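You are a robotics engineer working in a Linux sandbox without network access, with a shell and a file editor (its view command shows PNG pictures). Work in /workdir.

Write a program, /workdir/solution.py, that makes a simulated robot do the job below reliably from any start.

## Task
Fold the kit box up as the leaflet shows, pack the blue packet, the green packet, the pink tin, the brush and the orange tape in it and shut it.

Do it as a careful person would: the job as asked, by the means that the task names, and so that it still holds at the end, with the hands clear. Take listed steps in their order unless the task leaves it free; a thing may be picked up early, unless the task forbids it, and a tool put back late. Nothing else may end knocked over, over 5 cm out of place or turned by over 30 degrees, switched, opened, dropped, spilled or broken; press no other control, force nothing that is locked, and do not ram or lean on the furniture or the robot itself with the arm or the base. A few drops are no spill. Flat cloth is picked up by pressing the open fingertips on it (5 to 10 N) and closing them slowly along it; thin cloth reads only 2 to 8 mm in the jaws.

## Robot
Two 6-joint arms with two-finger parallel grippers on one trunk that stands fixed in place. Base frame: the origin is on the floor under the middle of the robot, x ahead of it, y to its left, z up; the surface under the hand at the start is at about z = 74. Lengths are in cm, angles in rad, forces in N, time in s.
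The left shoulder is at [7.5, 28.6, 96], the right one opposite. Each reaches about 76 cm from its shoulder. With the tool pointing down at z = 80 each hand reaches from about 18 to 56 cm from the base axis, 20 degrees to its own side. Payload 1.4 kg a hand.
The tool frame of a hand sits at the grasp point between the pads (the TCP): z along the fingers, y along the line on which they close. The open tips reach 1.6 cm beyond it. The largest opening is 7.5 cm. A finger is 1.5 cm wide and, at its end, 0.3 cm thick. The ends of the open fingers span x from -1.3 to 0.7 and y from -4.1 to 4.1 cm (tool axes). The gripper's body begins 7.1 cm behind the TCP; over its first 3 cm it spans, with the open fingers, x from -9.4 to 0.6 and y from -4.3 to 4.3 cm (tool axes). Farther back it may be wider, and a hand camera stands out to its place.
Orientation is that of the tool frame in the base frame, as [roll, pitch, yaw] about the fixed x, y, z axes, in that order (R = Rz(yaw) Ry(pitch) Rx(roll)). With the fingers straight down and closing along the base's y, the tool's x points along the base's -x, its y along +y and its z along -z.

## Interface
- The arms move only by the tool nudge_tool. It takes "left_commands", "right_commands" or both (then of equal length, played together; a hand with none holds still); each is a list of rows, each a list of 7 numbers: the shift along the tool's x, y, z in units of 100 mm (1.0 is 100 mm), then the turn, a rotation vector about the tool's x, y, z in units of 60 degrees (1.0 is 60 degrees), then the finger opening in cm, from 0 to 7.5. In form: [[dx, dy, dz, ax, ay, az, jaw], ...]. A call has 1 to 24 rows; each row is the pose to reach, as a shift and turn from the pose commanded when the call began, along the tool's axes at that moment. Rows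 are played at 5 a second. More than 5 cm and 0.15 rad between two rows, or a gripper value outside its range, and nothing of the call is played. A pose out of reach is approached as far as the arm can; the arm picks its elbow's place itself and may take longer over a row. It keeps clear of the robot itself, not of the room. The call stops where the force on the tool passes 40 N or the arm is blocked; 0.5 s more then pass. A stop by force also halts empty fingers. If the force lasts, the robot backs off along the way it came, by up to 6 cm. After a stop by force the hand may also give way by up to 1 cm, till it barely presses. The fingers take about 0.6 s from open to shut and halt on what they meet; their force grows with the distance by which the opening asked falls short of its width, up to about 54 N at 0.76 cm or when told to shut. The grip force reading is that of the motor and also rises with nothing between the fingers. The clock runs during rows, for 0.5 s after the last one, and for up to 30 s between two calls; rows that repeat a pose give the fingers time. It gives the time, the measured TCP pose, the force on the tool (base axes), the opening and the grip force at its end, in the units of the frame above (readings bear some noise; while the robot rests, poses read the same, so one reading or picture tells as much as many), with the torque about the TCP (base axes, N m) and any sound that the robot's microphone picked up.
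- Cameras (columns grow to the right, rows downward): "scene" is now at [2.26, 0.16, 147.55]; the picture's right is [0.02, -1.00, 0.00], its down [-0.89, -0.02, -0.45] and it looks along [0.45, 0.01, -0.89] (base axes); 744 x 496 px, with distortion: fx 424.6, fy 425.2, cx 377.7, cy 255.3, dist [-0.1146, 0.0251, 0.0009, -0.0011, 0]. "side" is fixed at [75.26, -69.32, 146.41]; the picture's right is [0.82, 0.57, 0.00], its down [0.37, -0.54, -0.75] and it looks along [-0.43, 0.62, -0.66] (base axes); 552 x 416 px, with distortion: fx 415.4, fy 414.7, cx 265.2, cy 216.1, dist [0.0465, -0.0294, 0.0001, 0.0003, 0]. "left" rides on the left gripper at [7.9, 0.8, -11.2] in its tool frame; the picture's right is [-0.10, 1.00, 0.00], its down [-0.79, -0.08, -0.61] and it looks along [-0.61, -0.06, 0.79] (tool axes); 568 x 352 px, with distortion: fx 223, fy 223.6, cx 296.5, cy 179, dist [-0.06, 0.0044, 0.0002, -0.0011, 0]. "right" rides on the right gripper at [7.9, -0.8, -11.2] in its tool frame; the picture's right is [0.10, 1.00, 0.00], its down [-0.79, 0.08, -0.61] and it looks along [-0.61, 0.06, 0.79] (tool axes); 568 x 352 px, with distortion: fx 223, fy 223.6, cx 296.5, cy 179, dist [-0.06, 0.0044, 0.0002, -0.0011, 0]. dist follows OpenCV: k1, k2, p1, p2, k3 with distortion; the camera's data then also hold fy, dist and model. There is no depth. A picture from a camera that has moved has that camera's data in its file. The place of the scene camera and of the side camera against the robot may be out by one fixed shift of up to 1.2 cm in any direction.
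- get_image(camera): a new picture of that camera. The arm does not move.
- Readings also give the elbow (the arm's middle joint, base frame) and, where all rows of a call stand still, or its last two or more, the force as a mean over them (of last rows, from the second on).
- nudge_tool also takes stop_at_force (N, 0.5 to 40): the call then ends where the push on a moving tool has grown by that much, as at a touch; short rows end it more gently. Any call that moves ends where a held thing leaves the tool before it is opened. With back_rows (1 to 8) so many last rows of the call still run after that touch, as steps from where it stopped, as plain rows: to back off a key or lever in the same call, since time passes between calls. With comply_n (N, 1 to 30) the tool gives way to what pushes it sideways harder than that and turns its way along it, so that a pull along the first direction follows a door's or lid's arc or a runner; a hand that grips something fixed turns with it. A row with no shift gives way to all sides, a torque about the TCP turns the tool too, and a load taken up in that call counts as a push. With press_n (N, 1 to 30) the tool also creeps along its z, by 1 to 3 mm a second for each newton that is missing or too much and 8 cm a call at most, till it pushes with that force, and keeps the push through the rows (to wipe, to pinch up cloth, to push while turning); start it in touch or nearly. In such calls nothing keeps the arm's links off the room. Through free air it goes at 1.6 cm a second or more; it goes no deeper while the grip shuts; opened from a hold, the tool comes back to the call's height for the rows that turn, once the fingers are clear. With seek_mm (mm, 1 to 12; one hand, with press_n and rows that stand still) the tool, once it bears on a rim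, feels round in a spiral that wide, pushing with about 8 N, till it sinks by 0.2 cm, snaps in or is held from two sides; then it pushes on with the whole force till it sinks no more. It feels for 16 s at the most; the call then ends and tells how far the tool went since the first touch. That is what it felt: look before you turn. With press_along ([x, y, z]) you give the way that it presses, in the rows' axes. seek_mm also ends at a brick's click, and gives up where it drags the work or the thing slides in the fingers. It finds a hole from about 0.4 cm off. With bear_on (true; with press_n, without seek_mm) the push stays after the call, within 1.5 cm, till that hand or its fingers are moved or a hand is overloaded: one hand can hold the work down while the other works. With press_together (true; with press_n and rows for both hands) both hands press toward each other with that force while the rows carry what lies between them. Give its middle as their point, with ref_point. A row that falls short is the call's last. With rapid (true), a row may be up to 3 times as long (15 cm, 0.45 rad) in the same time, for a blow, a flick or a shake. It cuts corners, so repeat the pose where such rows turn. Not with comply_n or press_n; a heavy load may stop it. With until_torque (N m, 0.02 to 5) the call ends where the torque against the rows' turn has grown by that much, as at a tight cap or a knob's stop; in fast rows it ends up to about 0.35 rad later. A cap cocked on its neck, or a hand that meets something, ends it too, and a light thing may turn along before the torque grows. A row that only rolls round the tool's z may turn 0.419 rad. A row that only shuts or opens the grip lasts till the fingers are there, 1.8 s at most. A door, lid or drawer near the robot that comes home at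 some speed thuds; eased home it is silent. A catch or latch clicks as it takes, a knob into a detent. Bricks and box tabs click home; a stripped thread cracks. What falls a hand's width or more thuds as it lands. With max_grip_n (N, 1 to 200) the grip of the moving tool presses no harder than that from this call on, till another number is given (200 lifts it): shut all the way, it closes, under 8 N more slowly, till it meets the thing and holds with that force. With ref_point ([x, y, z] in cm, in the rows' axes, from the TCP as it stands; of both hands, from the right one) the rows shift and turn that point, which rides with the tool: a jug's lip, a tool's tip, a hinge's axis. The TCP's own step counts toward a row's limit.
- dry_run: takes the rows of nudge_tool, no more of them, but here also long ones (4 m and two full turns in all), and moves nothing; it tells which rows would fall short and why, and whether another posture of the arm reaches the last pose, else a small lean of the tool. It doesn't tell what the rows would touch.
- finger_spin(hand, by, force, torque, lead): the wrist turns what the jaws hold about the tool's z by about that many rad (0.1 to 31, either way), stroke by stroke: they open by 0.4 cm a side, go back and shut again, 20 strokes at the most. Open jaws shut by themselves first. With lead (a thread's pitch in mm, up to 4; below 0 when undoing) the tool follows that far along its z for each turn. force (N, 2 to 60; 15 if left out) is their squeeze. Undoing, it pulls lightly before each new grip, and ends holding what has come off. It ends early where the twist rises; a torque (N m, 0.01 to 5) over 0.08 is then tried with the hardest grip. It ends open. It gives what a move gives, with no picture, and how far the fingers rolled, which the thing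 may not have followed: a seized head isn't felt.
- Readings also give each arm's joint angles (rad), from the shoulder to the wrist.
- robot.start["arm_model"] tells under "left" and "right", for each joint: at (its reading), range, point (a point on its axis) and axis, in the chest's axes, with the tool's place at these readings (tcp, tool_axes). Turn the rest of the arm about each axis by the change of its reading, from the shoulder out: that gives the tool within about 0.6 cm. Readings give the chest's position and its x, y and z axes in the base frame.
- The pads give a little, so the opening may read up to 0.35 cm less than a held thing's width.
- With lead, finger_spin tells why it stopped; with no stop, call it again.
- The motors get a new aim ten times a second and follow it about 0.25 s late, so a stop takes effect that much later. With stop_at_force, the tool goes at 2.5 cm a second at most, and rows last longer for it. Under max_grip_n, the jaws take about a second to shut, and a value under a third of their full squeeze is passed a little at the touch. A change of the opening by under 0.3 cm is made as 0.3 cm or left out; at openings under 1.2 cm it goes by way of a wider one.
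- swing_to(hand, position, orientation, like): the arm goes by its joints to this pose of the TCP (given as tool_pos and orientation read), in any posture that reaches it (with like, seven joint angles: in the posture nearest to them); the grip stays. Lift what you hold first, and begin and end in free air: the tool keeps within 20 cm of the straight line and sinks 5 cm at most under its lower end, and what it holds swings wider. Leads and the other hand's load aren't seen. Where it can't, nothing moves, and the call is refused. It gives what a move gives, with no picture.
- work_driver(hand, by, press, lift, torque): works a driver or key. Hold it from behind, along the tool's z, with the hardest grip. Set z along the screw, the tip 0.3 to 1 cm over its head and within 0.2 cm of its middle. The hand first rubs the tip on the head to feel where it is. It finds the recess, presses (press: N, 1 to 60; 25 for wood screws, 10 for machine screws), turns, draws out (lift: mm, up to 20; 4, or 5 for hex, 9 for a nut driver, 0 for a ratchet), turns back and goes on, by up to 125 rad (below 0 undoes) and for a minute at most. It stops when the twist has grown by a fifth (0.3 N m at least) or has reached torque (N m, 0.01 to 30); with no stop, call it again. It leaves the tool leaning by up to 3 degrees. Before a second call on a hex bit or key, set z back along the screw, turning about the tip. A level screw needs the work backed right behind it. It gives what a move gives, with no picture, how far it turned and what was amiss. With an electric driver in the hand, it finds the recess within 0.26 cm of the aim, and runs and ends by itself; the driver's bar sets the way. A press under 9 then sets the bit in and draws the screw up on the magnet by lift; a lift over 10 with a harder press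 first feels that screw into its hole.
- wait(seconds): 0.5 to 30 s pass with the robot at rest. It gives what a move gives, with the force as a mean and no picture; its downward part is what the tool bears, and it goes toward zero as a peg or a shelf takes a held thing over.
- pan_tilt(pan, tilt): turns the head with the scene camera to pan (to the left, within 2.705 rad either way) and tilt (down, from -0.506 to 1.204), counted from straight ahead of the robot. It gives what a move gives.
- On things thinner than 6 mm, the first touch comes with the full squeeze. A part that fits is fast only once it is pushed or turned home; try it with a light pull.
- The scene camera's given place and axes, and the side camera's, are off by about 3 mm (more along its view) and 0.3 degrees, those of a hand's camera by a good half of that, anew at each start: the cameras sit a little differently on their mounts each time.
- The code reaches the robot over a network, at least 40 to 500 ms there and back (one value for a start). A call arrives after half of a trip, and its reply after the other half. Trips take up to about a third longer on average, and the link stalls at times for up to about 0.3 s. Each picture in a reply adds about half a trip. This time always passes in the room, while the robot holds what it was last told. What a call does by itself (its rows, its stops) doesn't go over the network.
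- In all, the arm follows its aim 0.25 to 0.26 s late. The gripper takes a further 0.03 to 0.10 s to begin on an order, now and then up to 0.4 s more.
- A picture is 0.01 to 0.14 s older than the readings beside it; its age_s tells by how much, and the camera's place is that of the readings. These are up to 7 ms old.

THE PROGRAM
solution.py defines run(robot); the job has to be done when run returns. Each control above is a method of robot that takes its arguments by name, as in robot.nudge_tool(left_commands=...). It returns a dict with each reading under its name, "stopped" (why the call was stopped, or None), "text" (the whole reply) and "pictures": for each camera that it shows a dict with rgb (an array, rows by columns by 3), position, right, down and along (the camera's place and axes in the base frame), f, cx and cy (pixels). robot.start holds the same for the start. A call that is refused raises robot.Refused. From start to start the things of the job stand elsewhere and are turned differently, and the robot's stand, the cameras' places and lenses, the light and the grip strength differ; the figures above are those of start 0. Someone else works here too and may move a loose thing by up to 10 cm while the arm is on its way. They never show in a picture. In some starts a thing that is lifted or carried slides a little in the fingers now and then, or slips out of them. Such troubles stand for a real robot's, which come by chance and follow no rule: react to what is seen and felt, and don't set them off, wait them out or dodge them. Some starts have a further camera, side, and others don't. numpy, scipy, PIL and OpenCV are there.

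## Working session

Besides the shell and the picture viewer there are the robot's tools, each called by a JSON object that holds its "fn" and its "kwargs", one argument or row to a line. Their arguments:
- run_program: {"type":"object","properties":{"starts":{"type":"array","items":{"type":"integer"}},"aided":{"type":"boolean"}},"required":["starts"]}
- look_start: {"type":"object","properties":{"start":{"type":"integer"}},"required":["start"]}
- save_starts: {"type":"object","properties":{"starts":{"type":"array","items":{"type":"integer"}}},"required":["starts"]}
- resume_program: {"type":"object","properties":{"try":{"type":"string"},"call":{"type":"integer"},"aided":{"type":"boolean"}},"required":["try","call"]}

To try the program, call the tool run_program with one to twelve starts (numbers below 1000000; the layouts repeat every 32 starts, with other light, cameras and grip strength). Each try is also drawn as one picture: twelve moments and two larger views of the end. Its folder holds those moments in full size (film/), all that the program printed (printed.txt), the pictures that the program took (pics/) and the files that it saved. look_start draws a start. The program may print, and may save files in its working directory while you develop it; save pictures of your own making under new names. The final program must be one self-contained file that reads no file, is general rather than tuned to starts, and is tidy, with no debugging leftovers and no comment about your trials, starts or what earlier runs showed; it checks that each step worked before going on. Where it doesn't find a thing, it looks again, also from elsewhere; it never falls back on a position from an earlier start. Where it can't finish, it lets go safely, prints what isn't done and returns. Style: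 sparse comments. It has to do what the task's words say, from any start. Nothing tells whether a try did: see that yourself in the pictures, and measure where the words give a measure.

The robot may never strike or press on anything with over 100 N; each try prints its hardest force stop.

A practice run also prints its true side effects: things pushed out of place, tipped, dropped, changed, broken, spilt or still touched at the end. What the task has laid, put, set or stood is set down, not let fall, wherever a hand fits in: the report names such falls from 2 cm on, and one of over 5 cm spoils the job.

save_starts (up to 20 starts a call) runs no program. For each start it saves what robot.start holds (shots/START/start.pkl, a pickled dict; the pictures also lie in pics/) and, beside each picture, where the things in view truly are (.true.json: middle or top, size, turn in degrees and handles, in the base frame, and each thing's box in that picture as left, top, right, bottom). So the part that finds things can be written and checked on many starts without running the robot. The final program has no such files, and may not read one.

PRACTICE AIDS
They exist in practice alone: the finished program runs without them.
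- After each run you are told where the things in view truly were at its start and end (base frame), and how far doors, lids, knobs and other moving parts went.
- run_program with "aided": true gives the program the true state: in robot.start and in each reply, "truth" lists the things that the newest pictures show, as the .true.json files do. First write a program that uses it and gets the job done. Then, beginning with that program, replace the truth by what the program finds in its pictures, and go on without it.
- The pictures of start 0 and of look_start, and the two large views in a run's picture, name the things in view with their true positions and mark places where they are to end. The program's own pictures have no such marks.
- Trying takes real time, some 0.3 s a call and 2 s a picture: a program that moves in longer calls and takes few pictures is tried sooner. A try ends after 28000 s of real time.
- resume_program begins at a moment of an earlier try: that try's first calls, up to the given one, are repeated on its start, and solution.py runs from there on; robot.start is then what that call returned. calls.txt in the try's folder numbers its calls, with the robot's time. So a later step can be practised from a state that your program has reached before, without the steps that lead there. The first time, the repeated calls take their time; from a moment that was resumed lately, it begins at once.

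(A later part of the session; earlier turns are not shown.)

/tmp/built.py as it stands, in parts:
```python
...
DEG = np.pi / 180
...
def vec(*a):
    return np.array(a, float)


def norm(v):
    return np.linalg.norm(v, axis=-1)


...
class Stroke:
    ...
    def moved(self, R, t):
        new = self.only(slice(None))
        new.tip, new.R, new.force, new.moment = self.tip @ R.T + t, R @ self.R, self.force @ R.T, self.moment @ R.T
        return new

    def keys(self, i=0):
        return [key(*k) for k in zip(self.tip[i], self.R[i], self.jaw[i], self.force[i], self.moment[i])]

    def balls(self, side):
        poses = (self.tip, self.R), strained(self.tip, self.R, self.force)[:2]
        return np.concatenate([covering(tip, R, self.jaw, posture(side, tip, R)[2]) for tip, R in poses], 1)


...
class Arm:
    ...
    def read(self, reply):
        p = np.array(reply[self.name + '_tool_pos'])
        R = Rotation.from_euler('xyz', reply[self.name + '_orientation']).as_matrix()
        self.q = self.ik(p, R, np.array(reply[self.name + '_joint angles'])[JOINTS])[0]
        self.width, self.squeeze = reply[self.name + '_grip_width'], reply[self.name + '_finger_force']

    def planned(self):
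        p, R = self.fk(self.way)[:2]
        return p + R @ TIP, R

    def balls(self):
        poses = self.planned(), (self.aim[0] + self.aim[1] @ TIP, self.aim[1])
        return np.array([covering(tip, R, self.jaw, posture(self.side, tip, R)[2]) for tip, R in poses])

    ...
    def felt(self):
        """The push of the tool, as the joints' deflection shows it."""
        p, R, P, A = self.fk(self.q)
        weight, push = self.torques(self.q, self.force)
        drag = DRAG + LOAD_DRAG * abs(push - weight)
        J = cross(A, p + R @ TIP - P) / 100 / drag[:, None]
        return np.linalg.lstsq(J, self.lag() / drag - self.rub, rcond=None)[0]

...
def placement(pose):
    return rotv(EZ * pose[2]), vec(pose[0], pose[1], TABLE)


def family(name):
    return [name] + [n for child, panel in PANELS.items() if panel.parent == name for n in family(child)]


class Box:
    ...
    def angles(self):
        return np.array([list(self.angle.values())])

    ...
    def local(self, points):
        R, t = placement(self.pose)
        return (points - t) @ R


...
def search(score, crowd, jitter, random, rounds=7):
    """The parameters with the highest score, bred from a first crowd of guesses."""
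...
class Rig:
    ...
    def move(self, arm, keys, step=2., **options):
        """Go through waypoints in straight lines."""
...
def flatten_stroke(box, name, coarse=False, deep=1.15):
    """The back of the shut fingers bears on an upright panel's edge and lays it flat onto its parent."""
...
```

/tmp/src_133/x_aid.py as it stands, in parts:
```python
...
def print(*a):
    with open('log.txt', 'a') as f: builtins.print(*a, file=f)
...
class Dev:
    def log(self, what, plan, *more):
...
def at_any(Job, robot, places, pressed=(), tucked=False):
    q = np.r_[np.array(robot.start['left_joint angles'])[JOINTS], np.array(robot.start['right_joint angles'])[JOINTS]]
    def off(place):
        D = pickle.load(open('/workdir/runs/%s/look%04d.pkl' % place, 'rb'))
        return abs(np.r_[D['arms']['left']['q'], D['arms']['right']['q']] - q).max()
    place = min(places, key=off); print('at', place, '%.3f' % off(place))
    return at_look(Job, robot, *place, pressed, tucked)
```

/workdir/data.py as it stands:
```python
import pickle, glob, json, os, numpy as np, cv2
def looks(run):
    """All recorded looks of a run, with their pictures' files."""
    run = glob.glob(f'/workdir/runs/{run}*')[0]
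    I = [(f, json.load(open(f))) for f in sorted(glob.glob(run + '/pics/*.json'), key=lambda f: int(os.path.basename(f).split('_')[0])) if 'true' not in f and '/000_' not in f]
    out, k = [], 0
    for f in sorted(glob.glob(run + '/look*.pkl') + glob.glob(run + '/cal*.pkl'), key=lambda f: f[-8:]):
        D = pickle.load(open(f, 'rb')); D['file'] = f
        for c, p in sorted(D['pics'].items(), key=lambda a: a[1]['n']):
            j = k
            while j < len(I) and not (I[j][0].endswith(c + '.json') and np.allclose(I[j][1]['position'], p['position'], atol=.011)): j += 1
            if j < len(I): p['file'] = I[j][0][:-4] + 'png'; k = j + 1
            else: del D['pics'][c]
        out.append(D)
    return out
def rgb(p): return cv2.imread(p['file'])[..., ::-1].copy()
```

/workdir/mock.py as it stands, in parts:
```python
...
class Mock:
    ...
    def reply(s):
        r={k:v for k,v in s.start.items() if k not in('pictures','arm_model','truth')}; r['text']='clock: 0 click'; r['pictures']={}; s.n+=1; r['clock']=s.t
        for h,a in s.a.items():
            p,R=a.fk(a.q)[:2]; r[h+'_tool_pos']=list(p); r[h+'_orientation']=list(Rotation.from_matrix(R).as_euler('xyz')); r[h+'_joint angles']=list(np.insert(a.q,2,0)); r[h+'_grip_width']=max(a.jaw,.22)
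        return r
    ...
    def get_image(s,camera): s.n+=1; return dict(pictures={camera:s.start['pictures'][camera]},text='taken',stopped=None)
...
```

```bash
cd /workdir; cat /tmp/mt.py; python3 /tmp/mt.py 134_start93 a s:194 s:198 h:199 s:213 s:219 s:241 s:268 h:269 s:276; cat runs/134_start93/forces.txt | head -5; grep -n "stopped" runs/134_start93/log.txt | head
```

```text
import sys,glob,cv2,numpy as np,pickle
sys.path.insert(0,'/tmp'); sys.path.insert(0,'/workdir')
import data
run,out=sys.argv[1:3]; ims=[]
L={int(D['file'][-8:-4]):D for D in data.looks(run)}
for a in sys.argv[3:]:
    cam,n=a.split(':'); n=int(n); k=min(L,key=lambda k:abs(k-n)); P=L[k]['pics']
    c='scene' if cam=='s' else [c for c in P if c!='scene'][0]
    im=np.ascontiguousarray(data.rgb(P[c])[...,::-1]); im=cv2.resize(im,(744,496)); cv2.putText(im,f'{c} {k}',(5,15),0,.5,(0,0,255),1); ims.append(im)
while len(ims)%2: ims.append(ims[0]*0)
cv2.imwrite(f'/workdir/v/{out}.png',np.vstack([np.hstack(ims[i:i+2]) for i in range(0,len(ims),2)]))
61 l plan [  2.9   0.8 -28. ] read [-1.2 -1.4 26. ] felt [  1.5   0.3 -24.2] q [ 0.8  0.8  1.6  0.3  1.4 -0.5] tip [39.5 -5.  73.6] z [ 0.1 -0.4 -0.9] w 5.5 
62 l plan [  2.9   0.8 -28. ] read [-2.3 -2.1 24.9] felt [  1.7   0.3 -24.4] q [ 0.8  0.8  1.6  0.3  1.4 -0.5] tip [39.4 -5.  73.7] z [ 0.1 -0.4 -0.9] w 4.9 
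64 l plan [ -4.5  -1.2 -24.8] read [ 3.2 -0.1 22.2] felt [ -6.8  -0.9 -21.5] q [ 0.7  1.1  1.   0.9  1.  -0.6] tip [39.5 -4.9 75.1] z [-0.3 -0.5 -0.8] w 4.6 
65 l plan [ -4.5  -1.2 -24.8] read [ 4.1  0.1 22.4] felt [ -6.3  -0.6 -21.5] q [ 0.7  1.1  1.   0.9  0.9 -0.6] tip [39.  -4.9 75.3] z [-0.3 -0.5 -0.8] w 5.3 
74 l plan [  2.9   0.8 -28. ] read [-0.1 -2.4 24.6] felt [  1.5   0.1 -24.6] q [ 0.8  0.8  1.6  0.3  1.4 -0.5] tip [39.5 -4.7 73.7] z [ 0.1 -0.4 -0.9] w 5.5 
14:    180 stopped in row 16 (right hand): the force on the tool passed its limit at 40 N (the readings are from after the stop); the commanded pose is now the measured one
15:creasing the side-: the right arm stopped in row 16 (right hand): the force on the tool passed its limit at 40 N (the readings are from after the stop); the commanded pose is now the measured one
17:    200 stopped in row 17 (right hand): the force on the tool passed its limit at 40 N (the readings are from after the stop); the commanded pose is now the measured one
18:creasing the side-: the right arm stopped in row 17 (right hand): the force on the tool passed its limit at 40 N (the readings are from after the stop); the commanded pose is now the measured one
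20:    221 stopped in row 15 (right hand): the force on the tool passed its limit at 40 N (the readings are from after the stop); the commanded pose is now the measured one
21:creasing the side-: the right arm stopped in row 15 (right hand): the force on the tool passed its limit at 40 N (the readings are from after the stop); the commanded pose is now the measured one
```

View /workdir/v/a.png

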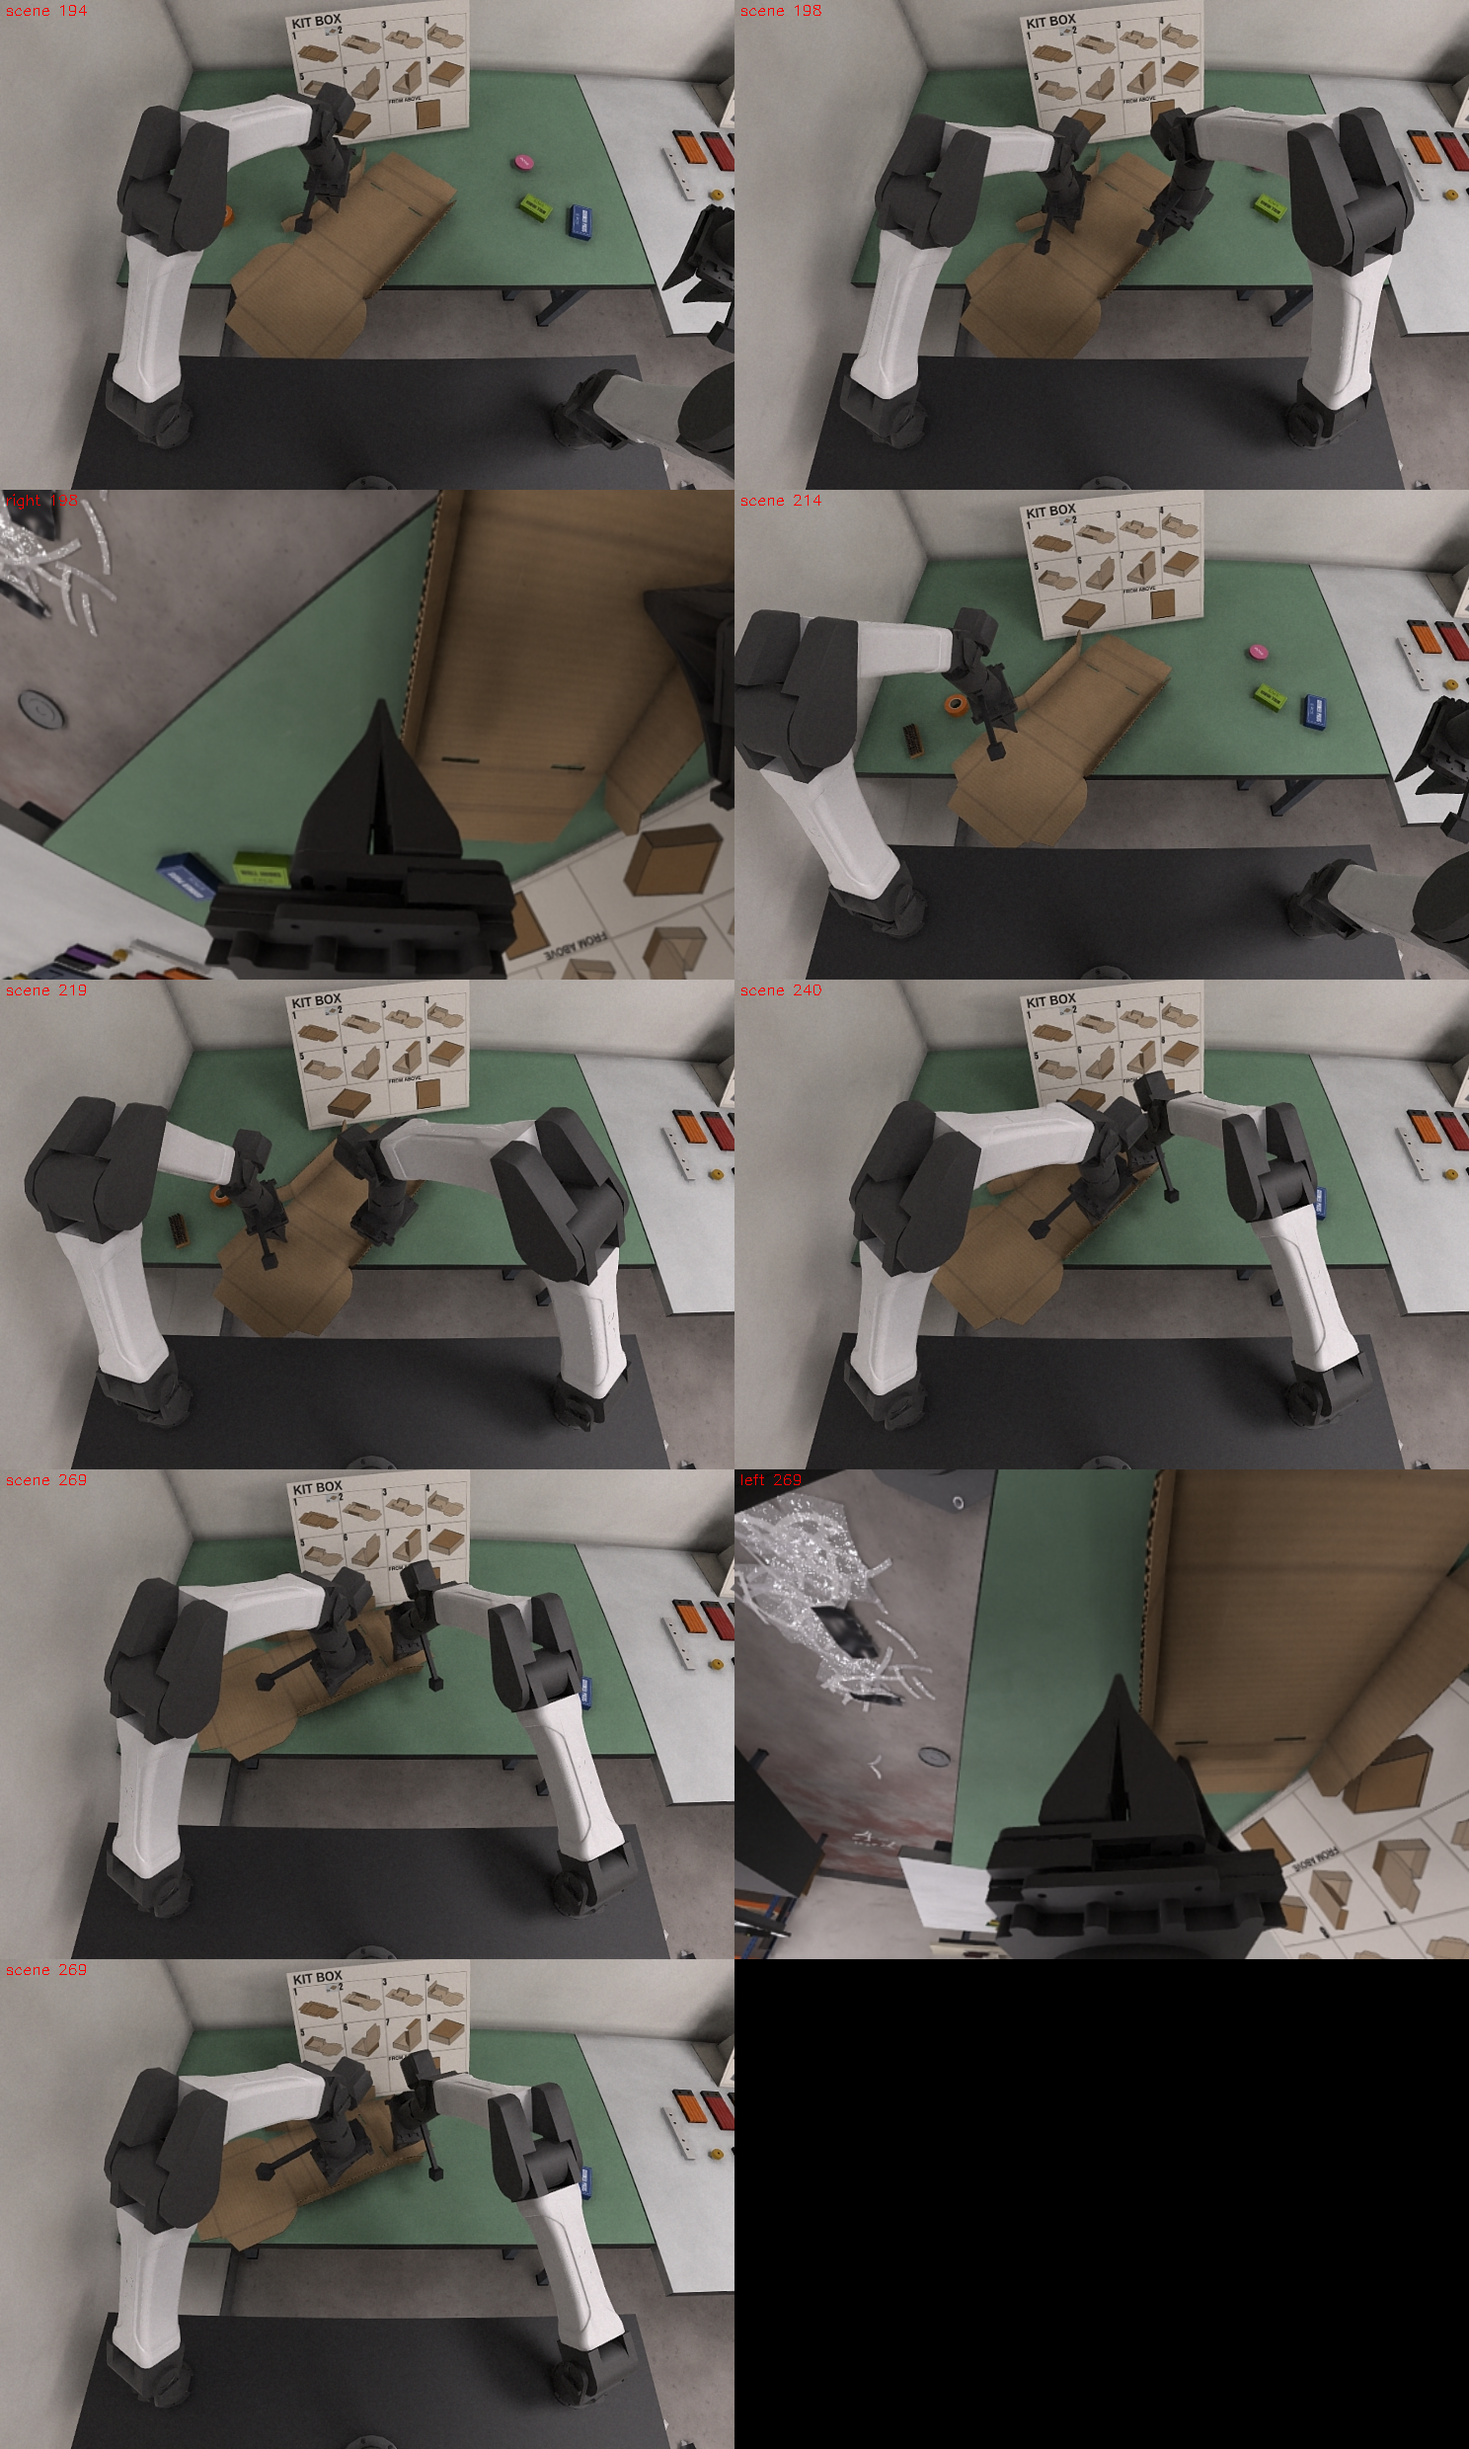

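```bash
cd /workdir; awk '$1>=158 && $1<=268' runs/134_start93/forces.txt | cut -c1-190; sed -n 1,121p src/x_aid.py | grep -n "forces" 
```

```text
161 r plan [  0.   0. -16.] read [-1.7 -1.2 21. ] felt [ -0.3  -0.6 -17.5] q [0.3 0.8 1.6 0.6 1.5 1.1] tip [ 45.8 -10.2  74.5] z [ 0.2  0.2 -1. ] w 0.0 
166 l plan [ -1.4  -1.4 -22.1] read [ 1.5  1.1 26.2] felt [  0.9  -1.9 -25.4] q [ 0.6  0.9  1.4  0.6  1.6 -0.3] tip [46.3  6.6 75.5] z [ 0.2 -0.1 -1. ] w 0.0 
175 l plan [  0.   0. -16.] read [ 0.3  0.3 16.5] felt [  1.4  -0.  -16. ] q [0.6 0.9 1.4 0.5 1.5 0.2] tip [45.6  4.7 73.9] z [ 0.2 -0.2 -1. ] w 0.0 
195 l plan [  0.   0. -16.] read [-0.2 -0.7 16.1] felt [  1.6   0.6 -15.8] q [0.5 0.9 1.5 0.5 1.5 0.3] tip [46.5  7.8 73.9] z [ 0.2 -0.2 -1. ] w 0.0 
215 l plan [  0.   0. -16.] read [-0.7 -0.6 17.3] felt [  1.5   0.4 -16.2] q [0.2 0.5 2.1 0.2 1.5 0.6] tip [39.3 18.6 74. ] z [ 0.2 -0.1 -1. ] w 0.0 
237 r plan [  0.   0. -16.] read [-3.3 -1.2 20. ] felt [ -0.1  -0.8 -16.4] q [0.4 1.2 0.8 0.7 1.3 0.1] tip [57.7 -3.8 75. ] z [ 0.3  0.4 -0.9] w 0.0 
242 l plan [  1.3   1.5 -22.1] read [-3.5 -5.1 19.7] felt [  3.1   2.6 -19. ] q [ 0.6  0.8  1.6  0.5  1.5 -0.2] tip [41.   6.8 73.7] z [ 0.1 -0.1 -1. ] w 0.0 
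250 l plan [  1.5   1.3 -25. ] read [-2.4 -3.7 21. ] felt [  3.3   2.3 -22.5] q [ 0.6  0.8  1.6  0.5  1.5 -0.3] tip [42.4  7.9 73.6] z [ 0.1 -0.2 -1. ] w 0.0 
258 l plan [  1.6   1.2 -24.2] read [-5.1 -1.9 21.8] felt [  3.3   2.2 -21.4] q [ 0.5  0.8  1.5  0.6  1.5 -0.5] tip [44.1  9.2 73.6] z [ 0.1 -0.2 -1. ] w 0.0 
266 l plan [  1.7   1.  -25. ] read [-5.1 -2.  22.4] felt [  3.4   1.8 -22.7] q [ 0.5  0.9  1.5  0.6  1.5 -0.6] tip [45.1 10.  73.5] z [ 0.  -0.2 -1. ] w 0.0 
70:                with open('forces.txt', 'a') as f: builtins.print(self.robot.n, arm.name[0], 'plan', arm.force[:3], 'read', F, 'felt', arm.felt(), 'q', arm.q, 'tip', arm.pose()[0], 'z', arm.pose()[1][:, 2], 'w %.1f' % arm.width, r['stopped'] or '', file=f)
```

```bash
cd /workdir; cat src/c_arm.py; cat src/b_reach.py
```

```text
# ---------------------------------------------------------------- arms

JOINTS = [0, 1, 3, 4, 5, 6]
STIFF = vec(80, 80, 80, 10, 10, 10)                      # N m / rad
DRAG, LOAD_DRAG = vec(.42, .42, .36, .11, .115, .115), 0.15
FLEX = vec(.04, .04, .03, .42, .35, .35) * DEG           # rad / N m, beyond the encoders
PLAY = vec(.16, .07, .02, .03, .08, .06) * DEG
BLOCKED = .165                                           # rad; a big joint that lags more counts as blocked


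class Arm:
    """Kinematics of one arm and a model of its soft joints."""

    def __init__(self, name, start):
        m, chest = start['arm_model'][name], np.array(start['chest position'])
        self.name, self.side = name, 1 if name == 'left' else -1
        self.q0 = np.array(m['at'])[JOINTS]
        self.lo, self.hi = np.array(m['range'])[JOINTS].T
        self.points = np.array(m['point'])[JOINTS] + chest
        self.axes = np.array([unit(m['axis'][j]) for j in JOINTS])
        self.gens = [(skew(a), skew(a) @ skew(a)) for a in self.axes]
        self.p0 = np.array(m['tcp']) + chest
        self.R0 = Rotation.from_matrix(np.array(m['tool_axes']).T).as_matrix()
        self.offset = np.zeros(6)
        self.read(start)
        self.cmd = self.q.copy()
        self.aim = self.fk(self.q)[:2]
        self.jaw = self.width
        self.rub = np.zeros(6)
        self.force = np.zeros(6)
        self.goal = None
        self.way = self.q.copy()
        self.lost = False

    def fk(self, q):
        R, t = np.eye(3), np.zeros(3)
        P, A = np.empty((6, 3)), np.empty((6, 3))
        d = q - self.q0
        s, c = np.sin(d), 1 - np.cos(d)
        for i, (K, KK) in enumerate(self.gens):
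            P[i], A[i] = R @ self.points[i] + t, R @ self.axes[i]
            R = R + R @ (s[i] * K + c[i] * KK)
            t = P[i] - R @ self.points[i]
        return R @ self.p0 + t, R @ self.R0, P, A

    def ik(self, p, R, q, steps=40):
        """Joint angles for a TCP pose, and what is left of the error in cm."""
        q = np.array(q, float)
        for _ in range(steps):
            pc, Rc, P, A = self.fk(q)
            e = np.concatenate([p - pc, 20 * logr(R @ Rc.T)])
            if e @ e < 1e-5:
                break
            J = np.vstack([cross(A, pc - P).T, 20 * A.T])
            d = np.linalg.solve(J.T @ J + np.eye(6) * min(4., .05 + e @ e), J.T @ e)
            new = np.clip(q + d * min(1., .5 / max(abs(d).max(), 1e-9)), self.lo, self.hi)
            if abs(new - q).max() < 1e-5:
                break
            q = new
        return q, float(np.sqrt(e @ e))

    def read(self, reply):
        p = np.array(reply[self.name + '_tool_pos'])
        R = Rotation.from_euler('xyz', reply[self.name + '_orientation']).as_matrix()
        self.q = self.ik(p, R, np.array(reply[self.name + '_joint angles'])[JOINTS])[0]
        self.width, self.squeeze = reply[self.name + '_grip_width'], reply[self.name + '_finger_force']

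    def planned(self):
        p, R = self.fk(self.way)[:2]
        return p + R @ TIP, R

    def balls(self):
        poses = self.planned(), (self.aim[0] + self.aim[1] @ TIP, self.aim[1])
        return np.array([covering(tip, R, self.jaw, posture(self.side, tip, R)[2]) for tip, R in poses])

    def lose_track(self, cmd):
        self.cmd, self.aim, self.goal = cmd, self.fk(cmd)[:2], None
        self.force = np.zeros(6)
        self.way, self.lost = self.true_q(), True

    def torques(self, q, force):
        """Joint torques of the arm's weight and of a push by the tool."""
        p, R, P, A = self.fk(q)
        mass = vec(0, 1.2, 1., .45, .35, .6) * 9.8
        at = np.array([P[0], (P[1] + P[2]) / 2, (P[2] + P[3]) / 2, P[4], P[5], p + R @ vec(-4, 0, -8)])
        moment = np.cumsum((mass[:, None] * at)[::-1], 0)[::-1] - np.cumsum(mass[::-1])[::-1, None] * P
        weight = (cross(moment, -EZ) * A).sum(1) / 100
        return weight, (cross(A, p + R @ TIP - P) @ force[:3] + A @ force[3:]) / 100

    def hidden(self, q, force, rub):
        """True joint angles minus read ones."""
        weight, push = self.torques(q, force)
        return self.offset + FLEX * (weight - push) - PLAY * rub

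    def true_q(self):
        return self.q + self.hidden(self.q, self.force, self.rub)

    def pose(self):
        p, R = self.fk(self.true_q())[:2]
        return p + R @ TIP, R

    def lag(self):
        """Joint torques that the motors exert beyond the arm's weight."""
        return (self.cmd - self.q) * STIFF

    def felt(self):
        """The push of the tool, as the joints' deflection shows it."""
        p, R, P, A = self.fk(self.q)
        weight, push = self.torques(self.q, self.force)
        drag = DRAG + LOAD_DRAG * abs(push - weight)
        J = cross(A, p + R @ TIP - P) / 100 / drag[:, None]
        return np.linalg.lstsq(J, self.lag() / drag - self.rub, rcond=None)[0]

    def commands(self, track):
        """Motor aims for a list of (true joint angles, push): deflection and friction are added in."""
        out, last, rub = [], self.q if self.goal is None else self.goal, self.rub
        for theta, force in track:
            weight, push = self.torques(theta, force)
            for again in range(2):
                push = push / max(1., ((abs(push) + DRAG + LOAD_DRAG * abs(push - weight)) / STIFF)[:3].max() / BLOCKED)
            q = theta - self.offset - FLEX * (weight - push)
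            rub = np.clip(rub + (q - last) / (0.12 * DEG), -1, 1)
            last = q
            drag = DRAG + LOAD_DRAG * abs(push - weight)
            out.append(np.clip(q + PLAY * rub + (push + rub * drag) / STIFF, self.lo + .004, self.hi - .004))
        self.rub, self.goal, self.force, self.way = rub, last, np.array(track[-1][1], float), track[-1][0]
        return out


# ---------------------------------------------------------------- reach and clearance

LOW, HIGH = vec(-2.58, -1.54, .3, -1.54, .03, -2.06), vec(3.02, 2.06, 3.05, 1.54, 3.11, 2.06)
# x, y, z, radius, share of the jaw's opening in y
BALLS = np.array([[-4.4, 0, -12, 3.2, 0], [7.9, 0, -11.2, 2.2, 0], [3, 0, -12, 1, 0], [-4.4, 0, -16.7, 3.6, 0]] +
                 [[x, y * s, z, r, k * s] for s in (1, -1) for x, y, z, r, k in
                  ((-1.2, 2.6, -8.6, 2.5, 0), (-7.6, 2.6, -8.6, 2.5, 0), (-1.3, .8, -2.8, 1.9, .5),
                   (-1.2, 1.3, -5.8, 2, .5), (-5.2, 1.3, -5.8, 2, .5))])
RADII = np.r_[BALLS[:, 3], 4.2, 4.5, 4, 4.5, 6.5, 7]
HULL = np.array([[7.9, 0, -11.2, 2.8, 0], [-4.4, 0, -16.7, 4, 0]] +
                [[x, y * s, z, r, k * s] for s in (1, -1) for x, y, z, r, k in
                 ((-9.4, 4.3, -7.1, 1, 0), (.6, 4.3, -7.1, 0, 0), (-8, 2.8, -5.8, .5, .5), (.7, 2.8, -5.8, 0, .5))])


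def pitched(out, angle):
    return along(np.sin(angle), out) + along(np.cos(angle), EZ)


def on_hand(table, tip, R, jaw):
    local = table[:, :3] - TIP + along(np.asarray(jaw)[..., None] * table[:, 4], EY)
    return tip[..., None, :] + local @ np.swapaxes(R, -1, -2)


def posture(side, tip, R):
    """Nominal joint angles, spare reach (cm) and points on the forearm for arrays of fingertip poses."""
    z, x = R[..., 2], R[..., 0]
    w = tip - 4.41 * x - 18.25 * z
    turn = np.arctan2(w[..., 1] - 30 * side, w[..., 0] - 6)
    out = along(np.cos(turn), EX) + along(np.sin(turn), EY)
    n = cross(EZ, out)
    pitch = np.arctan2(dot(z, out), z[..., 2]) % (2 * np.pi)
    link = pitched(out, pitch)
    wrist, shoulder = w - 7.39 * link, vec(6, 30 * side, 96) + 2 * out
    a, b = dot(wrist - shoulder, out), wrist[..., 2] - 96
    d = np.hypot(a, b)
    bend = np.arccos(np.clip((d * d - 26.4 ** 2 - 25.22 ** 2) / (2 * 26.4 * 25.22), -1, 1))
    lift = np.arctan2(a, b) - np.arctan2(25.22 * np.sin(bend), 26.4 + 25.22 * np.cos(bend))
    inward = cross(n, link)
    q = np.stack([-side * turn, lift, bend + .242, pitch - lift - bend - .242,
                  np.pi / 2 + side * np.arcsin(np.clip(dot(z, n), -1, 1)),
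                  -side * np.arctan2(dot(cross(inward, x), z), dot(inward, x))], -1)
    spare = np.minimum(51.3 - d, 20 * np.minimum(q - LOW, HIGH - q).min(-1))
    elbow = shoulder + 26.4 * pitched(out, lift)
    return q, spare, np.stack([w - 5 * inward] + [wrist + (elbow - wrist) * t for t in (0, .25, .5, .75, 1)], -2)


def tip_pose(side, q):
    """The inverse of posture."""
    turn, lift, bend, pitch, yaw, roll = np.moveaxis(q, -1, 0)
    out = along(np.cos(turn), EX) + along(-side * np.sin(turn), EY)
    n, link = cross(EZ, out), pitched(out, lift + bend + pitch)
    z = along(np.sin(yaw), link) - along(side * np.cos(yaw), n)
    x = turned(spin(z, -side * roll), cross(n, link))
    w = vec(6, 30 * side, 96) + 2 * out + 26.4 * pitched(out, lift) + 25.22 * pitched(out, lift + bend - .242) + 7.39 * link
    return w + 4.41 * x + 18.25 * z, frame(z, x)


def covering(tip, R, jaw, forearm):
    return np.concatenate([on_hand(BALLS, tip, R, jaw), forearm], -2)


def plate_gap(balls):
    return (np.hypot(np.maximum(balls[..., 0] - 16, 0), np.maximum(balls[..., 2] - 90, 0)) - RADII).min(-1) - 1


def arm_gap(balls, others):
    """Gap between arrays of covered arms and one list of covered arms."""
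    others, radii = others.reshape(-1, 3), np.resize(RADII, others.size // 3)
    square = dot(balls, balls)[..., None] + dot(others, others) - 2 * balls @ others.T
    return ((np.sqrt(np.maximum(square, 0)) - radii).min(-1) - RADII).min(-1)


def floor_gap(tip, R, jaw):
    return (on_hand(HULL, tip, R, jaw)[..., 2] - HULL[:, 3]).min(-1) - TABLE


def hand_gap(tip, R, jaw, points):
    """A lower bound of the distance from the hand to the nearest of the points."""
    x, y, z = np.moveaxis((points - tip[..., None, :]) @ R, -1, 0)
    y, back = abs(y), -z
    wide = y - np.asarray(jaw)[..., None] / 2
    finger = np.maximum.reduce([x - .65, (-x - .65 - back) * .71, -x - 8, -wide, (wide - .3 - .34 * back) * .95, z, back - 8.7])
    body = np.maximum.reduce([x - .6, -x - 9.4, y - 4.3, 8.7 - back, back - 22])
    camera = np.maximum.reduce([x - 10.2, -x, y - 2.8, 10.4 - back, back - 15.5])
    return np.minimum(np.minimum(finger, body), camera).min(-1, initial=99.)


def strained(tip, R, force):
    """Roughly the pose to command so that the fingertips push with that force; and the wrist's twist."""
    lever = R @ vec(4.41, 0, 21.1)
    twist = cross(lever, force) / 900
    return tip + cross(twist, lever) + .2 * force, rotv(twist) @ R, norm(twist)


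def leanings(limit, step=10, rolls=24):
    """Tool orientations that point down within so many degrees."""
    a, b, roll = grid(*[np.arange(-limit, limit + 1, step)] * 2, np.arange(rolls) * 2 * np.pi / rolls)
    return (rotv((along(a, EX) + along(b, EY)) * DEG) @ spin(EZ, roll) @ frame(-EZ, -EX))[np.hypot(a, b) <= limit + 3]


def key(tip, R, jaw=0., force=(0, 0, 0), moment=(0, 0, 0)):
    """A waypoint: fingertip pose, opening and the push that the hand is to exert there."""
    return [np.asarray(v, float) for v in (tip, R, jaw, force, moment)]


class Stroke:
    """Alternative runs of waypoints, as arrays over (alternative, waypoint)."""

    def __init__(self, keys, cost=0., end=0., **traits):
        shapes = ((3,), (3, 3), (), (3,), (3,))
        n = np.broadcast_shapes((1,), *[v.shape[:v.ndim - len(s)] for k in keys for v, s in zip(k, shapes)])
        self.tip, self.R, self.jaw, self.force, self.moment = (
            np.stack([np.broadcast_to(k[i], n + s) for k in keys], 1) for i, s in enumerate(shapes))
        self.cost, self.end, self.index = np.zeros(n) + cost, np.zeros(n) + end, np.arange(n[0])
        self.__dict__.update(traits)

    def only(self, chosen):
        new = Stroke.__new__(Stroke)
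        new.__dict__ = {name: v[chosen] for name, v in self.__dict__.items()}
        return new

    def moved(self, R, t):
        new = self.only(slice(None))
        new.tip, new.R, new.force, new.moment = self.tip @ R.T + t, R @ self.R, self.force @ R.T, self.moment @ R.T
        return new

    def keys(self, i=0):
        return [key(*k) for k in zip(self.tip[i], self.R[i], self.jaw[i], self.force[i], self.moment[i])]

    def balls(self, side):
        poses = (self.tip, self.R), strained(self.tip, self.R, self.force)[:2]
        return np.concatenate([covering(tip, R, self.jaw, posture(side, tip, R)[2]) for tip, R in poses], 1)
```

```bash
cd /workdir; cat > /tmp/f1.py <<'E'
import re,glob,numpy as np
rows=[]
for f in sorted(glob.glob('runs/1[23][0-9]_start*/log.txt')):
    if int(f[5:8])<126: continue
    last={}; pose=None
    L=open(f).read().split('\n')
    for i,l in enumerate(L):
        m=re.match(r'\s*(\d+)\s+\d+s (\w+) +(\S+)? *(m\S+)? *(.*?)\| \[([^\]]*)\]',l)
        if not m:
            if 'creasing' in l and 'stopped' in l: print(f[5:-8],'   STOP',l[:70],last)
            continue
        p=np.array(m[6].split(),float)
        if m[2]=='roll':
            n=m[5].split()[0]; last[n]=re.search(r'\[(\d+)',m[5])[1]
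        if m[2]=='flatten' and 'side' in m[5]:
            n=m[5].split()[0]; a=re.search(r's\%s (\d+)/(\d+)'%n[-1],l)
            rows.append((last.get(n),f[5:-8],m[1],n,m[3],a and a[2],p-pose))
        pose=p
for r in sorted(rows,key=lambda r:r[0] or ''): 
    if r[0] in('120','130') or abs(r[6][:2]).max()>1 or (r[5] and int(r[5])<82): print(*r)
from collections import Counter
print(Counter(r[0] for r in rows))
E
python3 /tmp/f1.py | cut -c1-150 | head -90
```

```text
133_start65    STOP creasing the side+: the left arm stopped in row 16 (left hand): the fo {'side-': '120', 'side+': '145'}
133_start65    STOP creasing the side+: the left arm stopped in row 16 (left hand): the fo {'side-': '120', 'side+': '145'}
134_start93    STOP creasing the side-: the right arm stopped in row 16 (right hand): the  {'side-': '120', 'side+': '151'}
134_start93    STOP creasing the side-: the right arm stopped in row 17 (right hand): the  {'side-': '120', 'side+': '151'}
134_start93    STOP creasing the side-: the right arm stopped in row 15 (right hand): the  {'side-': '120', 'side+': '151'}
120 133_start65 188 side- r 83 [0. 0. 0.]
120 133_start69 178 side- l 82 [0. 0. 0.]
120 134_start91 190 side- r 79 [0. 1. 0.]
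120 134_start91 198 side- r 84 [ 0. -1.  0.]
120 134_start93 245 side- l 71 [ 2.  0. -7.]
120 134_start93 253 side- l None [ 2.  0. -5.]
120 134_start93 261 side- l None [ 1.  0. -6.]
120 134_start93 269 side- l None [ 1.  0. -3.]
130 134_start84 162 side- r 83 [ 0.  0. -1.]
130 134_start88 278 side- r 82 [0. 0. 0.]
130 134_start90 175 side- r 84 [0. 0. 0.]
130 134_start94 174 side+ r 80 [0. 0. 0.]
130 134_start95 169 side- l 84 [ 0.  0. -1.]
145 133_start65 146 side+ l 78 [-1.  1.  2.]
Counter({'151': 30, '145': 9, '120': 8, '130': 5, '138': 2})
```

```bash
cd /workdir; cat /tmp/q2.py; cat src/x_aid.py | sed -n 1,121p; cat src/x_main.py; cat mk.sh
```

```text
class Trial(Dev, Job):
    skip = True; steps = False
    def seat(self, *a):
        if self.skip:
            arm = a[0]; u = placement(self.box.pose)[0][:, 0]; tip = arm.pose()[0]
            for k in range(3):
                if arm.width > 1: self.move(arm, [key(tip, a[1], 0, up * EZ, moment * u) for moment, up in ((110, 3), (-90, -5), (0, 0))], step=.5, may_slip=4)
            return
        return super().seat(*a)
    def move(self, arm, keys, **o):
        if not (self.steps and o.get('may_slip') == 3): return super().move(arm, keys, **o)
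        for k in keys:
            super().move(arm, [k], **o); T = self.robot.angles(); p, R = arm.pose(); b = Box(self.box.pose)
            ends = [b.local(p + s * arm.width / 2 * R[:, 1])[1:] for s in (1, -1)]; ends.sort(key=lambda e: e[0])
            f, t, s = T['front'], T['front'] + T['top'], T['front'] + T['top'] + T['inner']
            hinge = (PANELS['front'].crease + 5.05 * heading(180 - f) + .7 * heading(180 - t))[1:]
            print('  f%.0f t%.0f slope %.0f w%.1f sq%.0f' % (f, T['top'], s, arm.width, arm.squeeze), ends[0], ends[1], 'along %.1f over %.1f' % ((ends[1] - hinge) @ heading(180 - s)[1:], (ends[1] - hinge) @ heading(270 - s)[1:]), 'ears %.0f %.0f' % (T['front ear+'], T['front ear-']))


def run(robot):
    job = at_any(Trial, robot, [('122_start53', 387), ('122_start55', 407), ('122_start40', 359), ('122_start45', 324), ('122_start34', 410)], SIDES)
    try:
        job.tuck(); job.steps = True; job.tuck(); job.steps = False; job.tuck(); job.skip = False; job.tuck()
    except Exception:
        import traceback; print(traceback.format_exc()[-300:])
import pickle, os, glob, time
np.set_printoptions(precision=1, suppress=True, linewidth=200)
import builtins
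def print(*a):
    with open('log.txt', 'a') as f: builtins.print(*a, file=f)
TRUE = {'front': 'front wall', 'top': 'wall top', 'inner': 'inner wall', 'back': 'back wall', 'lid': 'lid', 'flap': 'lid flap'}
for _t, _w in (('+', 'right'), ('-', 'left')):
    TRUE.update({'side' + _t: _w + ' side', 'front ear' + _t: _w + ' front ear', 'back ear' + _t: _w + ' back ear', 'wing' + _t: _w + ' lid wing'})
SHORT = {n: ''.join(w[0] for w in n.split())+(n[-1] if n[-1] in '+-' else n[1:3]) for n in TRUE}


SEEN = {}


class Spy:
    def __init__(s, robot):
        s.r, s.start, s.Refused, s.n, s.T, s.clock, s.fresh = robot, robot.start, robot.Refused, 0, {}, robot.start['clock'], {}
        s.take(robot.start)

    def take(s, r):
        s.clock = r.get('clock', s.clock)
        s.P = (getattr(s, 'P', None) if 'P' in s.__dict__ else [])[-3:] + [(c, {**{k: v for k, v in p.items() if k != 'rgb'}, 'n': s.n}) for c, p in (r.get('pictures') or {}).items()]
        for t in r.get('truth', []): s.T[t['name']] = t; s.fresh[t['name']] = s.n

    def __getattr__(s, name):
        def call(**k):
            r = getattr(s.r, name)(**k); s.n += 1; s.take(r)
            if name == 'nudge_tool':
                s.reply = r
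                odd = [l for l in r['text'].split('\n') if not l.startswith(('left_', 'right_', 'chest', 'head', 'clock', 'truth', 'stops so far')) and 'joints allow' not in l and l]
                if odd: print('   ', s.n, ' / '.join(odd)[:400])
            return r
        return call

    def pics(s, n): return dict(s.P[-n:])

    def angles(s):
        A = {n: s.T['kit box ' + w]['now'] for n, w in TRUE.items() if 'kit box ' + w in s.T}
        if 'lid' in A and 'centre' in s.T['kit box lid'] and s.fresh['kit box lid'] >= s.fresh.get('kit box back wall', -1) and s.T['kit box lid']['centre'][2] > 75:
            p = Box(s.pose()).local(vec(*s.T['kit box lid']['centre'])); l = A['lid'] * DEG
            A['back'] = (np.arctan2(p[2] - .15, p[1] - 9.15) - np.arctan2(8.68 * np.sin(l), 5.05 + 8.68 * np.cos(l))) / DEG
        return A

    def pose(s):
        b = s.T['kit box']; return vec(*b['centre'][:2], b['yaw'] * DEG)


class Dev:
    def log(self, what, plan, *more):
        if what == 'share': self.share = more[0]; return
        if what == 'rise': return more[0] and print('   rise %.2f' % more[0], more[1], more[2])
        if what in ("up", "stroke", "again", "rock", "tuck"): T = self.robot.angles(); return print(self.robot.n, what, *[round(float(m), 2) if isinstance(m, float) else m for m in more], "f%.0f t%.1f s%.1f" % (T["front"], T["top"], T["top"] + T["inner"]) if "top" in T and "inner" in T and "front" in T else "")
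        T, E = self.robot.angles(), dict(self.box.angle)
        if not T: T = E
        for X in (T, E):
            if 'top' in X and 'inner' in X: X['inner'] += X['top']
        new = [n for n, a in T.items() if n in E and (abs(a - SEEN.get(n, (0, 0))[0]) > 2.5 or abs(E[n] - SEEN.get(n, (0, 0))[1]) > 4)]
        A = ' '.join('%s %.0f%s%.0f' % (SHORT[n], E[n], '/' if self.robot.n - self.robot.fresh.get('kit box ' + TRUE[n], 0) < 4 else '~', T[n]) for n in new)
        SEEN.update({n: (T[n], E[n]) for n in new})
        p = self.box.pose / vec(1, 1, DEG); e = p - self.robot.pose() / vec(1, 1, DEG) if 'kit box' in self.robot.T else 0 * p; e[2] = wrap(e[2], 360)
        print('%d %.0fs' % (self.robot.n, self.robot.clock), what, plan and '%s m%.1f' % (plan.hand[0], plan.margin), *[round(float(m), 2) if isinstance(m, float) else m for m in more],
              '|', p.round(), e if abs(e / (1, 1, 4)).max() > .3 else '', 'sh%.2f' % self.share if self.share < .8 else '', A)

    def play(self, arm, aims, jaws, *more, **options):
        try:
            return super().play(arm, aims, jaws, *more, **options)
        finally:
            r = self.robot.reply; F = np.array(r[arm.name + '_contact_force'])
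            if norm(F) > 15 or norm(arm.force[:3]) > 10:
                with open('forces.txt', 'a') as f: builtins.print(self.robot.n, arm.name[0], 'plan', arm.force[:3], 'read', F, 'felt', arm.felt(), 'q', arm.q, 'tip', arm.pose()[0], 'z', arm.pose()[1][:, 2], 'w %.1f' % arm.width, r['stopped'] or '', file=f)

    def glance(self, hand=None, shift=1.5, learn=False):
        D = dict(arms={h: dict(a.__dict__) for h, a in self.arms.items()}, prior=(self.box.pose.copy(), dict(self.box.angle)), doubt=dict(self.doubt), shift=shift, learn=learn,
                 error=self.error, spread=self.spread, room={k: v for k, v in self.room.__dict__.items() if k not in ('bare', 'maps')})
        ok = super().glance(hand, shift, learn)
        D.update(pics=self.robot.pics(len(self.views)), T=dict(self.robot.T), fresh=dict(self.robot.fresh), fit=(self.box.pose.copy(), dict(self.box.angle), self.share, ok), items=dict(self.room.items))
        if not ok: print('   not seen', self.robot.n, '%.2f' % self.share)
        pickle.dump(D, open('look%04d.pkl' % self.robot.n, 'wb'))
        return ok

    def checkpoint(self, label):
        state = {k: v for k, v in self.__dict__.items() if k not in ('robot', 'troubles', 'arms', 'box', 'room', 'last', 'failures', 'views', 'cramped')}
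        D = dict(state=state, arms={h: a.__dict__ for h, a in self.arms.items()}, box=self.box.__dict__, room={k: v for k, v in self.room.__dict__.items() if k != 'maps'}, T=self.robot.T, n=self.robot.n, label=label,
                 start={k: v for k, v in self.robot.start.items() if k != 'pictures'})
        self.note(self.robot.wait(seconds=.5)); D['n'] = self.robot.n; D['clock'] = self.robot.clock; D['tip'] = self.arms['left'].q.copy()
        if not os.environ.get('MOCK'): pickle.dump(D, open('/workdir/ck/%s_%s.pkl' % (os.path.basename(os.getcwd()), label), 'wb'))
        print('checkpoint', label, 'call', self.robot.n)


def resumed(Job, robot):
    spy = Spy(robot)
    if robot.start['clock'] < 1: return Job(spy), None
    for f in sorted(glob.glob('/workdir/ck/*.pkl'))[::-1]:
        D = pickle.load(open(f, 'rb'))
        if abs(D['clock'] - robot.start['clock']) < .06 and abs(np.array(robot.start['left_joint angles'])[JOINTS] - D['tip']).max() < .01:
            spy.start = D['start']; job = Job(spy); job.__dict__.update(D['state']); job.box = Box(vec(0, 0, 0)); job.box.__dict__.update(D['box']); job.room.__dict__.update(D['room'])
            for h in HANDS: job.arms[h].__dict__.update(D['arms'][h])
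            job.clicked |= D['state'].get('tucked', False); spy.T = {**D['T'], **spy.T}; spy.fresh = dict.fromkeys(spy.T, 0); spy.n = D['n']; print('resumed', f)
            return job, D['label']
    raise RuntimeError('no checkpoint %s' % robot.start['clock'])





def at_look(Job, robot, run, n, pressed=(), tucked=False):
    spy = Spy(robot); C = pickle.load(open('/workdir/ck/%s_cal.pkl' % run, 'rb')); D = pickle.load(open('/workdir/runs/%s/look%04d.pkl' % (run, n), 'rb'))
    spy.start = C['start']; job = Job(spy); job.__dict__.update(C['state']); job.room.__dict__.update(C['room']); job.room.__dict__.update(D['room']); job.room.items = dict(D['items'])
    job.box = Box(D['fit'][0]); job.box.angle = dict(D['fit'][1]); job.doubt = {k: min(v, 4.) for k, v in D['doubt'].items()}; job.pressed, job.clicked = set(pressed), tucked
    for h in HANDS: job.arms[h].__dict__.update(D['arms'][h])
    spy.T = {**D['T'], **spy.T}; spy.fresh = dict.fromkeys(spy.T, 0); spy.n = n
    return job


def at_any(Job, robot, places, pressed=(), tucked=False):
    q = np.r_[np.array(robot.start['left_joint angles'])[JOINTS], np.array(robot.start['right_joint angles'])[JOINTS]]
    def off(place):
        D = pickle.load(open('/workdir/runs/%s/look%04d.pkl' % place, 'rb'))
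        return abs(np.r_[D['arms']['left']['q'], D['arms']['right']['q']] - q).max()
    place = min(places, key=off); print('at', place, '%.3f' % off(place))
    return at_look(Job, robot, *place, pressed, tucked)


class Trial(Dev, Job):
    pass


def run(robot):
    job, at = resumed(Trial, robot)
    def cal():
        job.find_blank(); job.calibrate(); r = job.room
        job.log('cal', None, vec(r.near, r.far, r.right, r.left), r.leaflet / vec(1, 1, DEG), {n[:5]: round(float(norm(p[:2] - job.robot.T[n]['centre'][:2])), 1) if n in job.robot.T else 0 for n, p in r.items.items()})
    steps = [('cal', cal)] + [('flat', job.fold_sides), ('ears', job.fold_ears), ('front', job.fold_front), ('wings', job.fold_lid), ('pack', job.pack_all), ('shut', job.finish)]
    first = [n for n, f in steps].index(at) + 1 if at else 0
    for n, f in steps[first:]:
        try: f()
        except Exception:
            import traceback; print(traceback.format_exc()[-900:]); break
        job.checkpoint(n)
    job.leave(); print('cpu %.0f' % time.process_time())
#!/bin/bash
cd /workdir/src; cat a_base.py b_reach.py c_arm.py d_box.py d_view.py d_room.py e_rig.py f_eyes.py g_strokes.py h_fold.py i_pack.py j_shut.py x_aid.py ${1:-x_main.py} > ../solution.py; cd ..; python3 -c "import solution"
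```

```bash
cd /workdir; ls runs/134_start93/look01[5-9]*; cat > /tmp/q3.py <<'E'

class Trial(Dev, Job):
    pass


def run(robot):
    job = at_any(Trial, robot, [('134_start93', 178)], ['side+'])
    try:
        name = 'side-'; arm = job.arms['right']; other = job.arms['left']
        plan = job.plan(flatten_stroke(job.box, name), family(name), other.balls(), ['right'])
        print(plan.margin, plan.keys[0][0], arm.planned()[0], plan.keys[0][1][:, 2], arm.planned()[1][:, 2])
        S = flatten_stroke(job.box, name).moved(*placement(job.box.pose))
        i = (norm(S.tip[:, 0] - arm.planned()[0]) + 10 * norm(norm(S.R[:, 0] - arm.planned()[1]))).argmin(); keys = S.keys(i)
        for k in keys[:10]:
            job.move(arm, [k], step=1.)
            job.robot.get_image(camera='right'); job.robot.get_image(camera='scene')
            T = job.robot.angles(); b = Box(job.robot.pose())
            print(job.robot.n, 's%.0f' % T['side-'], 'box', job.robot.pose() / vec(1, 1, DEG), 'plan', job.box.local(k[0]), 'at', b.local(arm.pose()[0]), 'F', k[3], arm.felt(), 'holder', b.local(other.pose()[0]), other.felt(), job.robot.reply['left_contact_force'])
    except Exception:
        import traceback; print(traceback.format_exc()[-300:])
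E
./mk.sh /tmp/q3.py
```

```text
runs/134_start93/look0156.pkl
runs/134_start93/look0160.pkl
runs/134_start93/look0164.pkl
runs/134_start93/look0169.pkl
runs/134_start93/look0174.pkl
runs/134_start93/look0178.pkl
runs/134_start93/look0191.pkl
runs/134_start93/look0194.pkl
runs/134_start93/look0198.pkl
```

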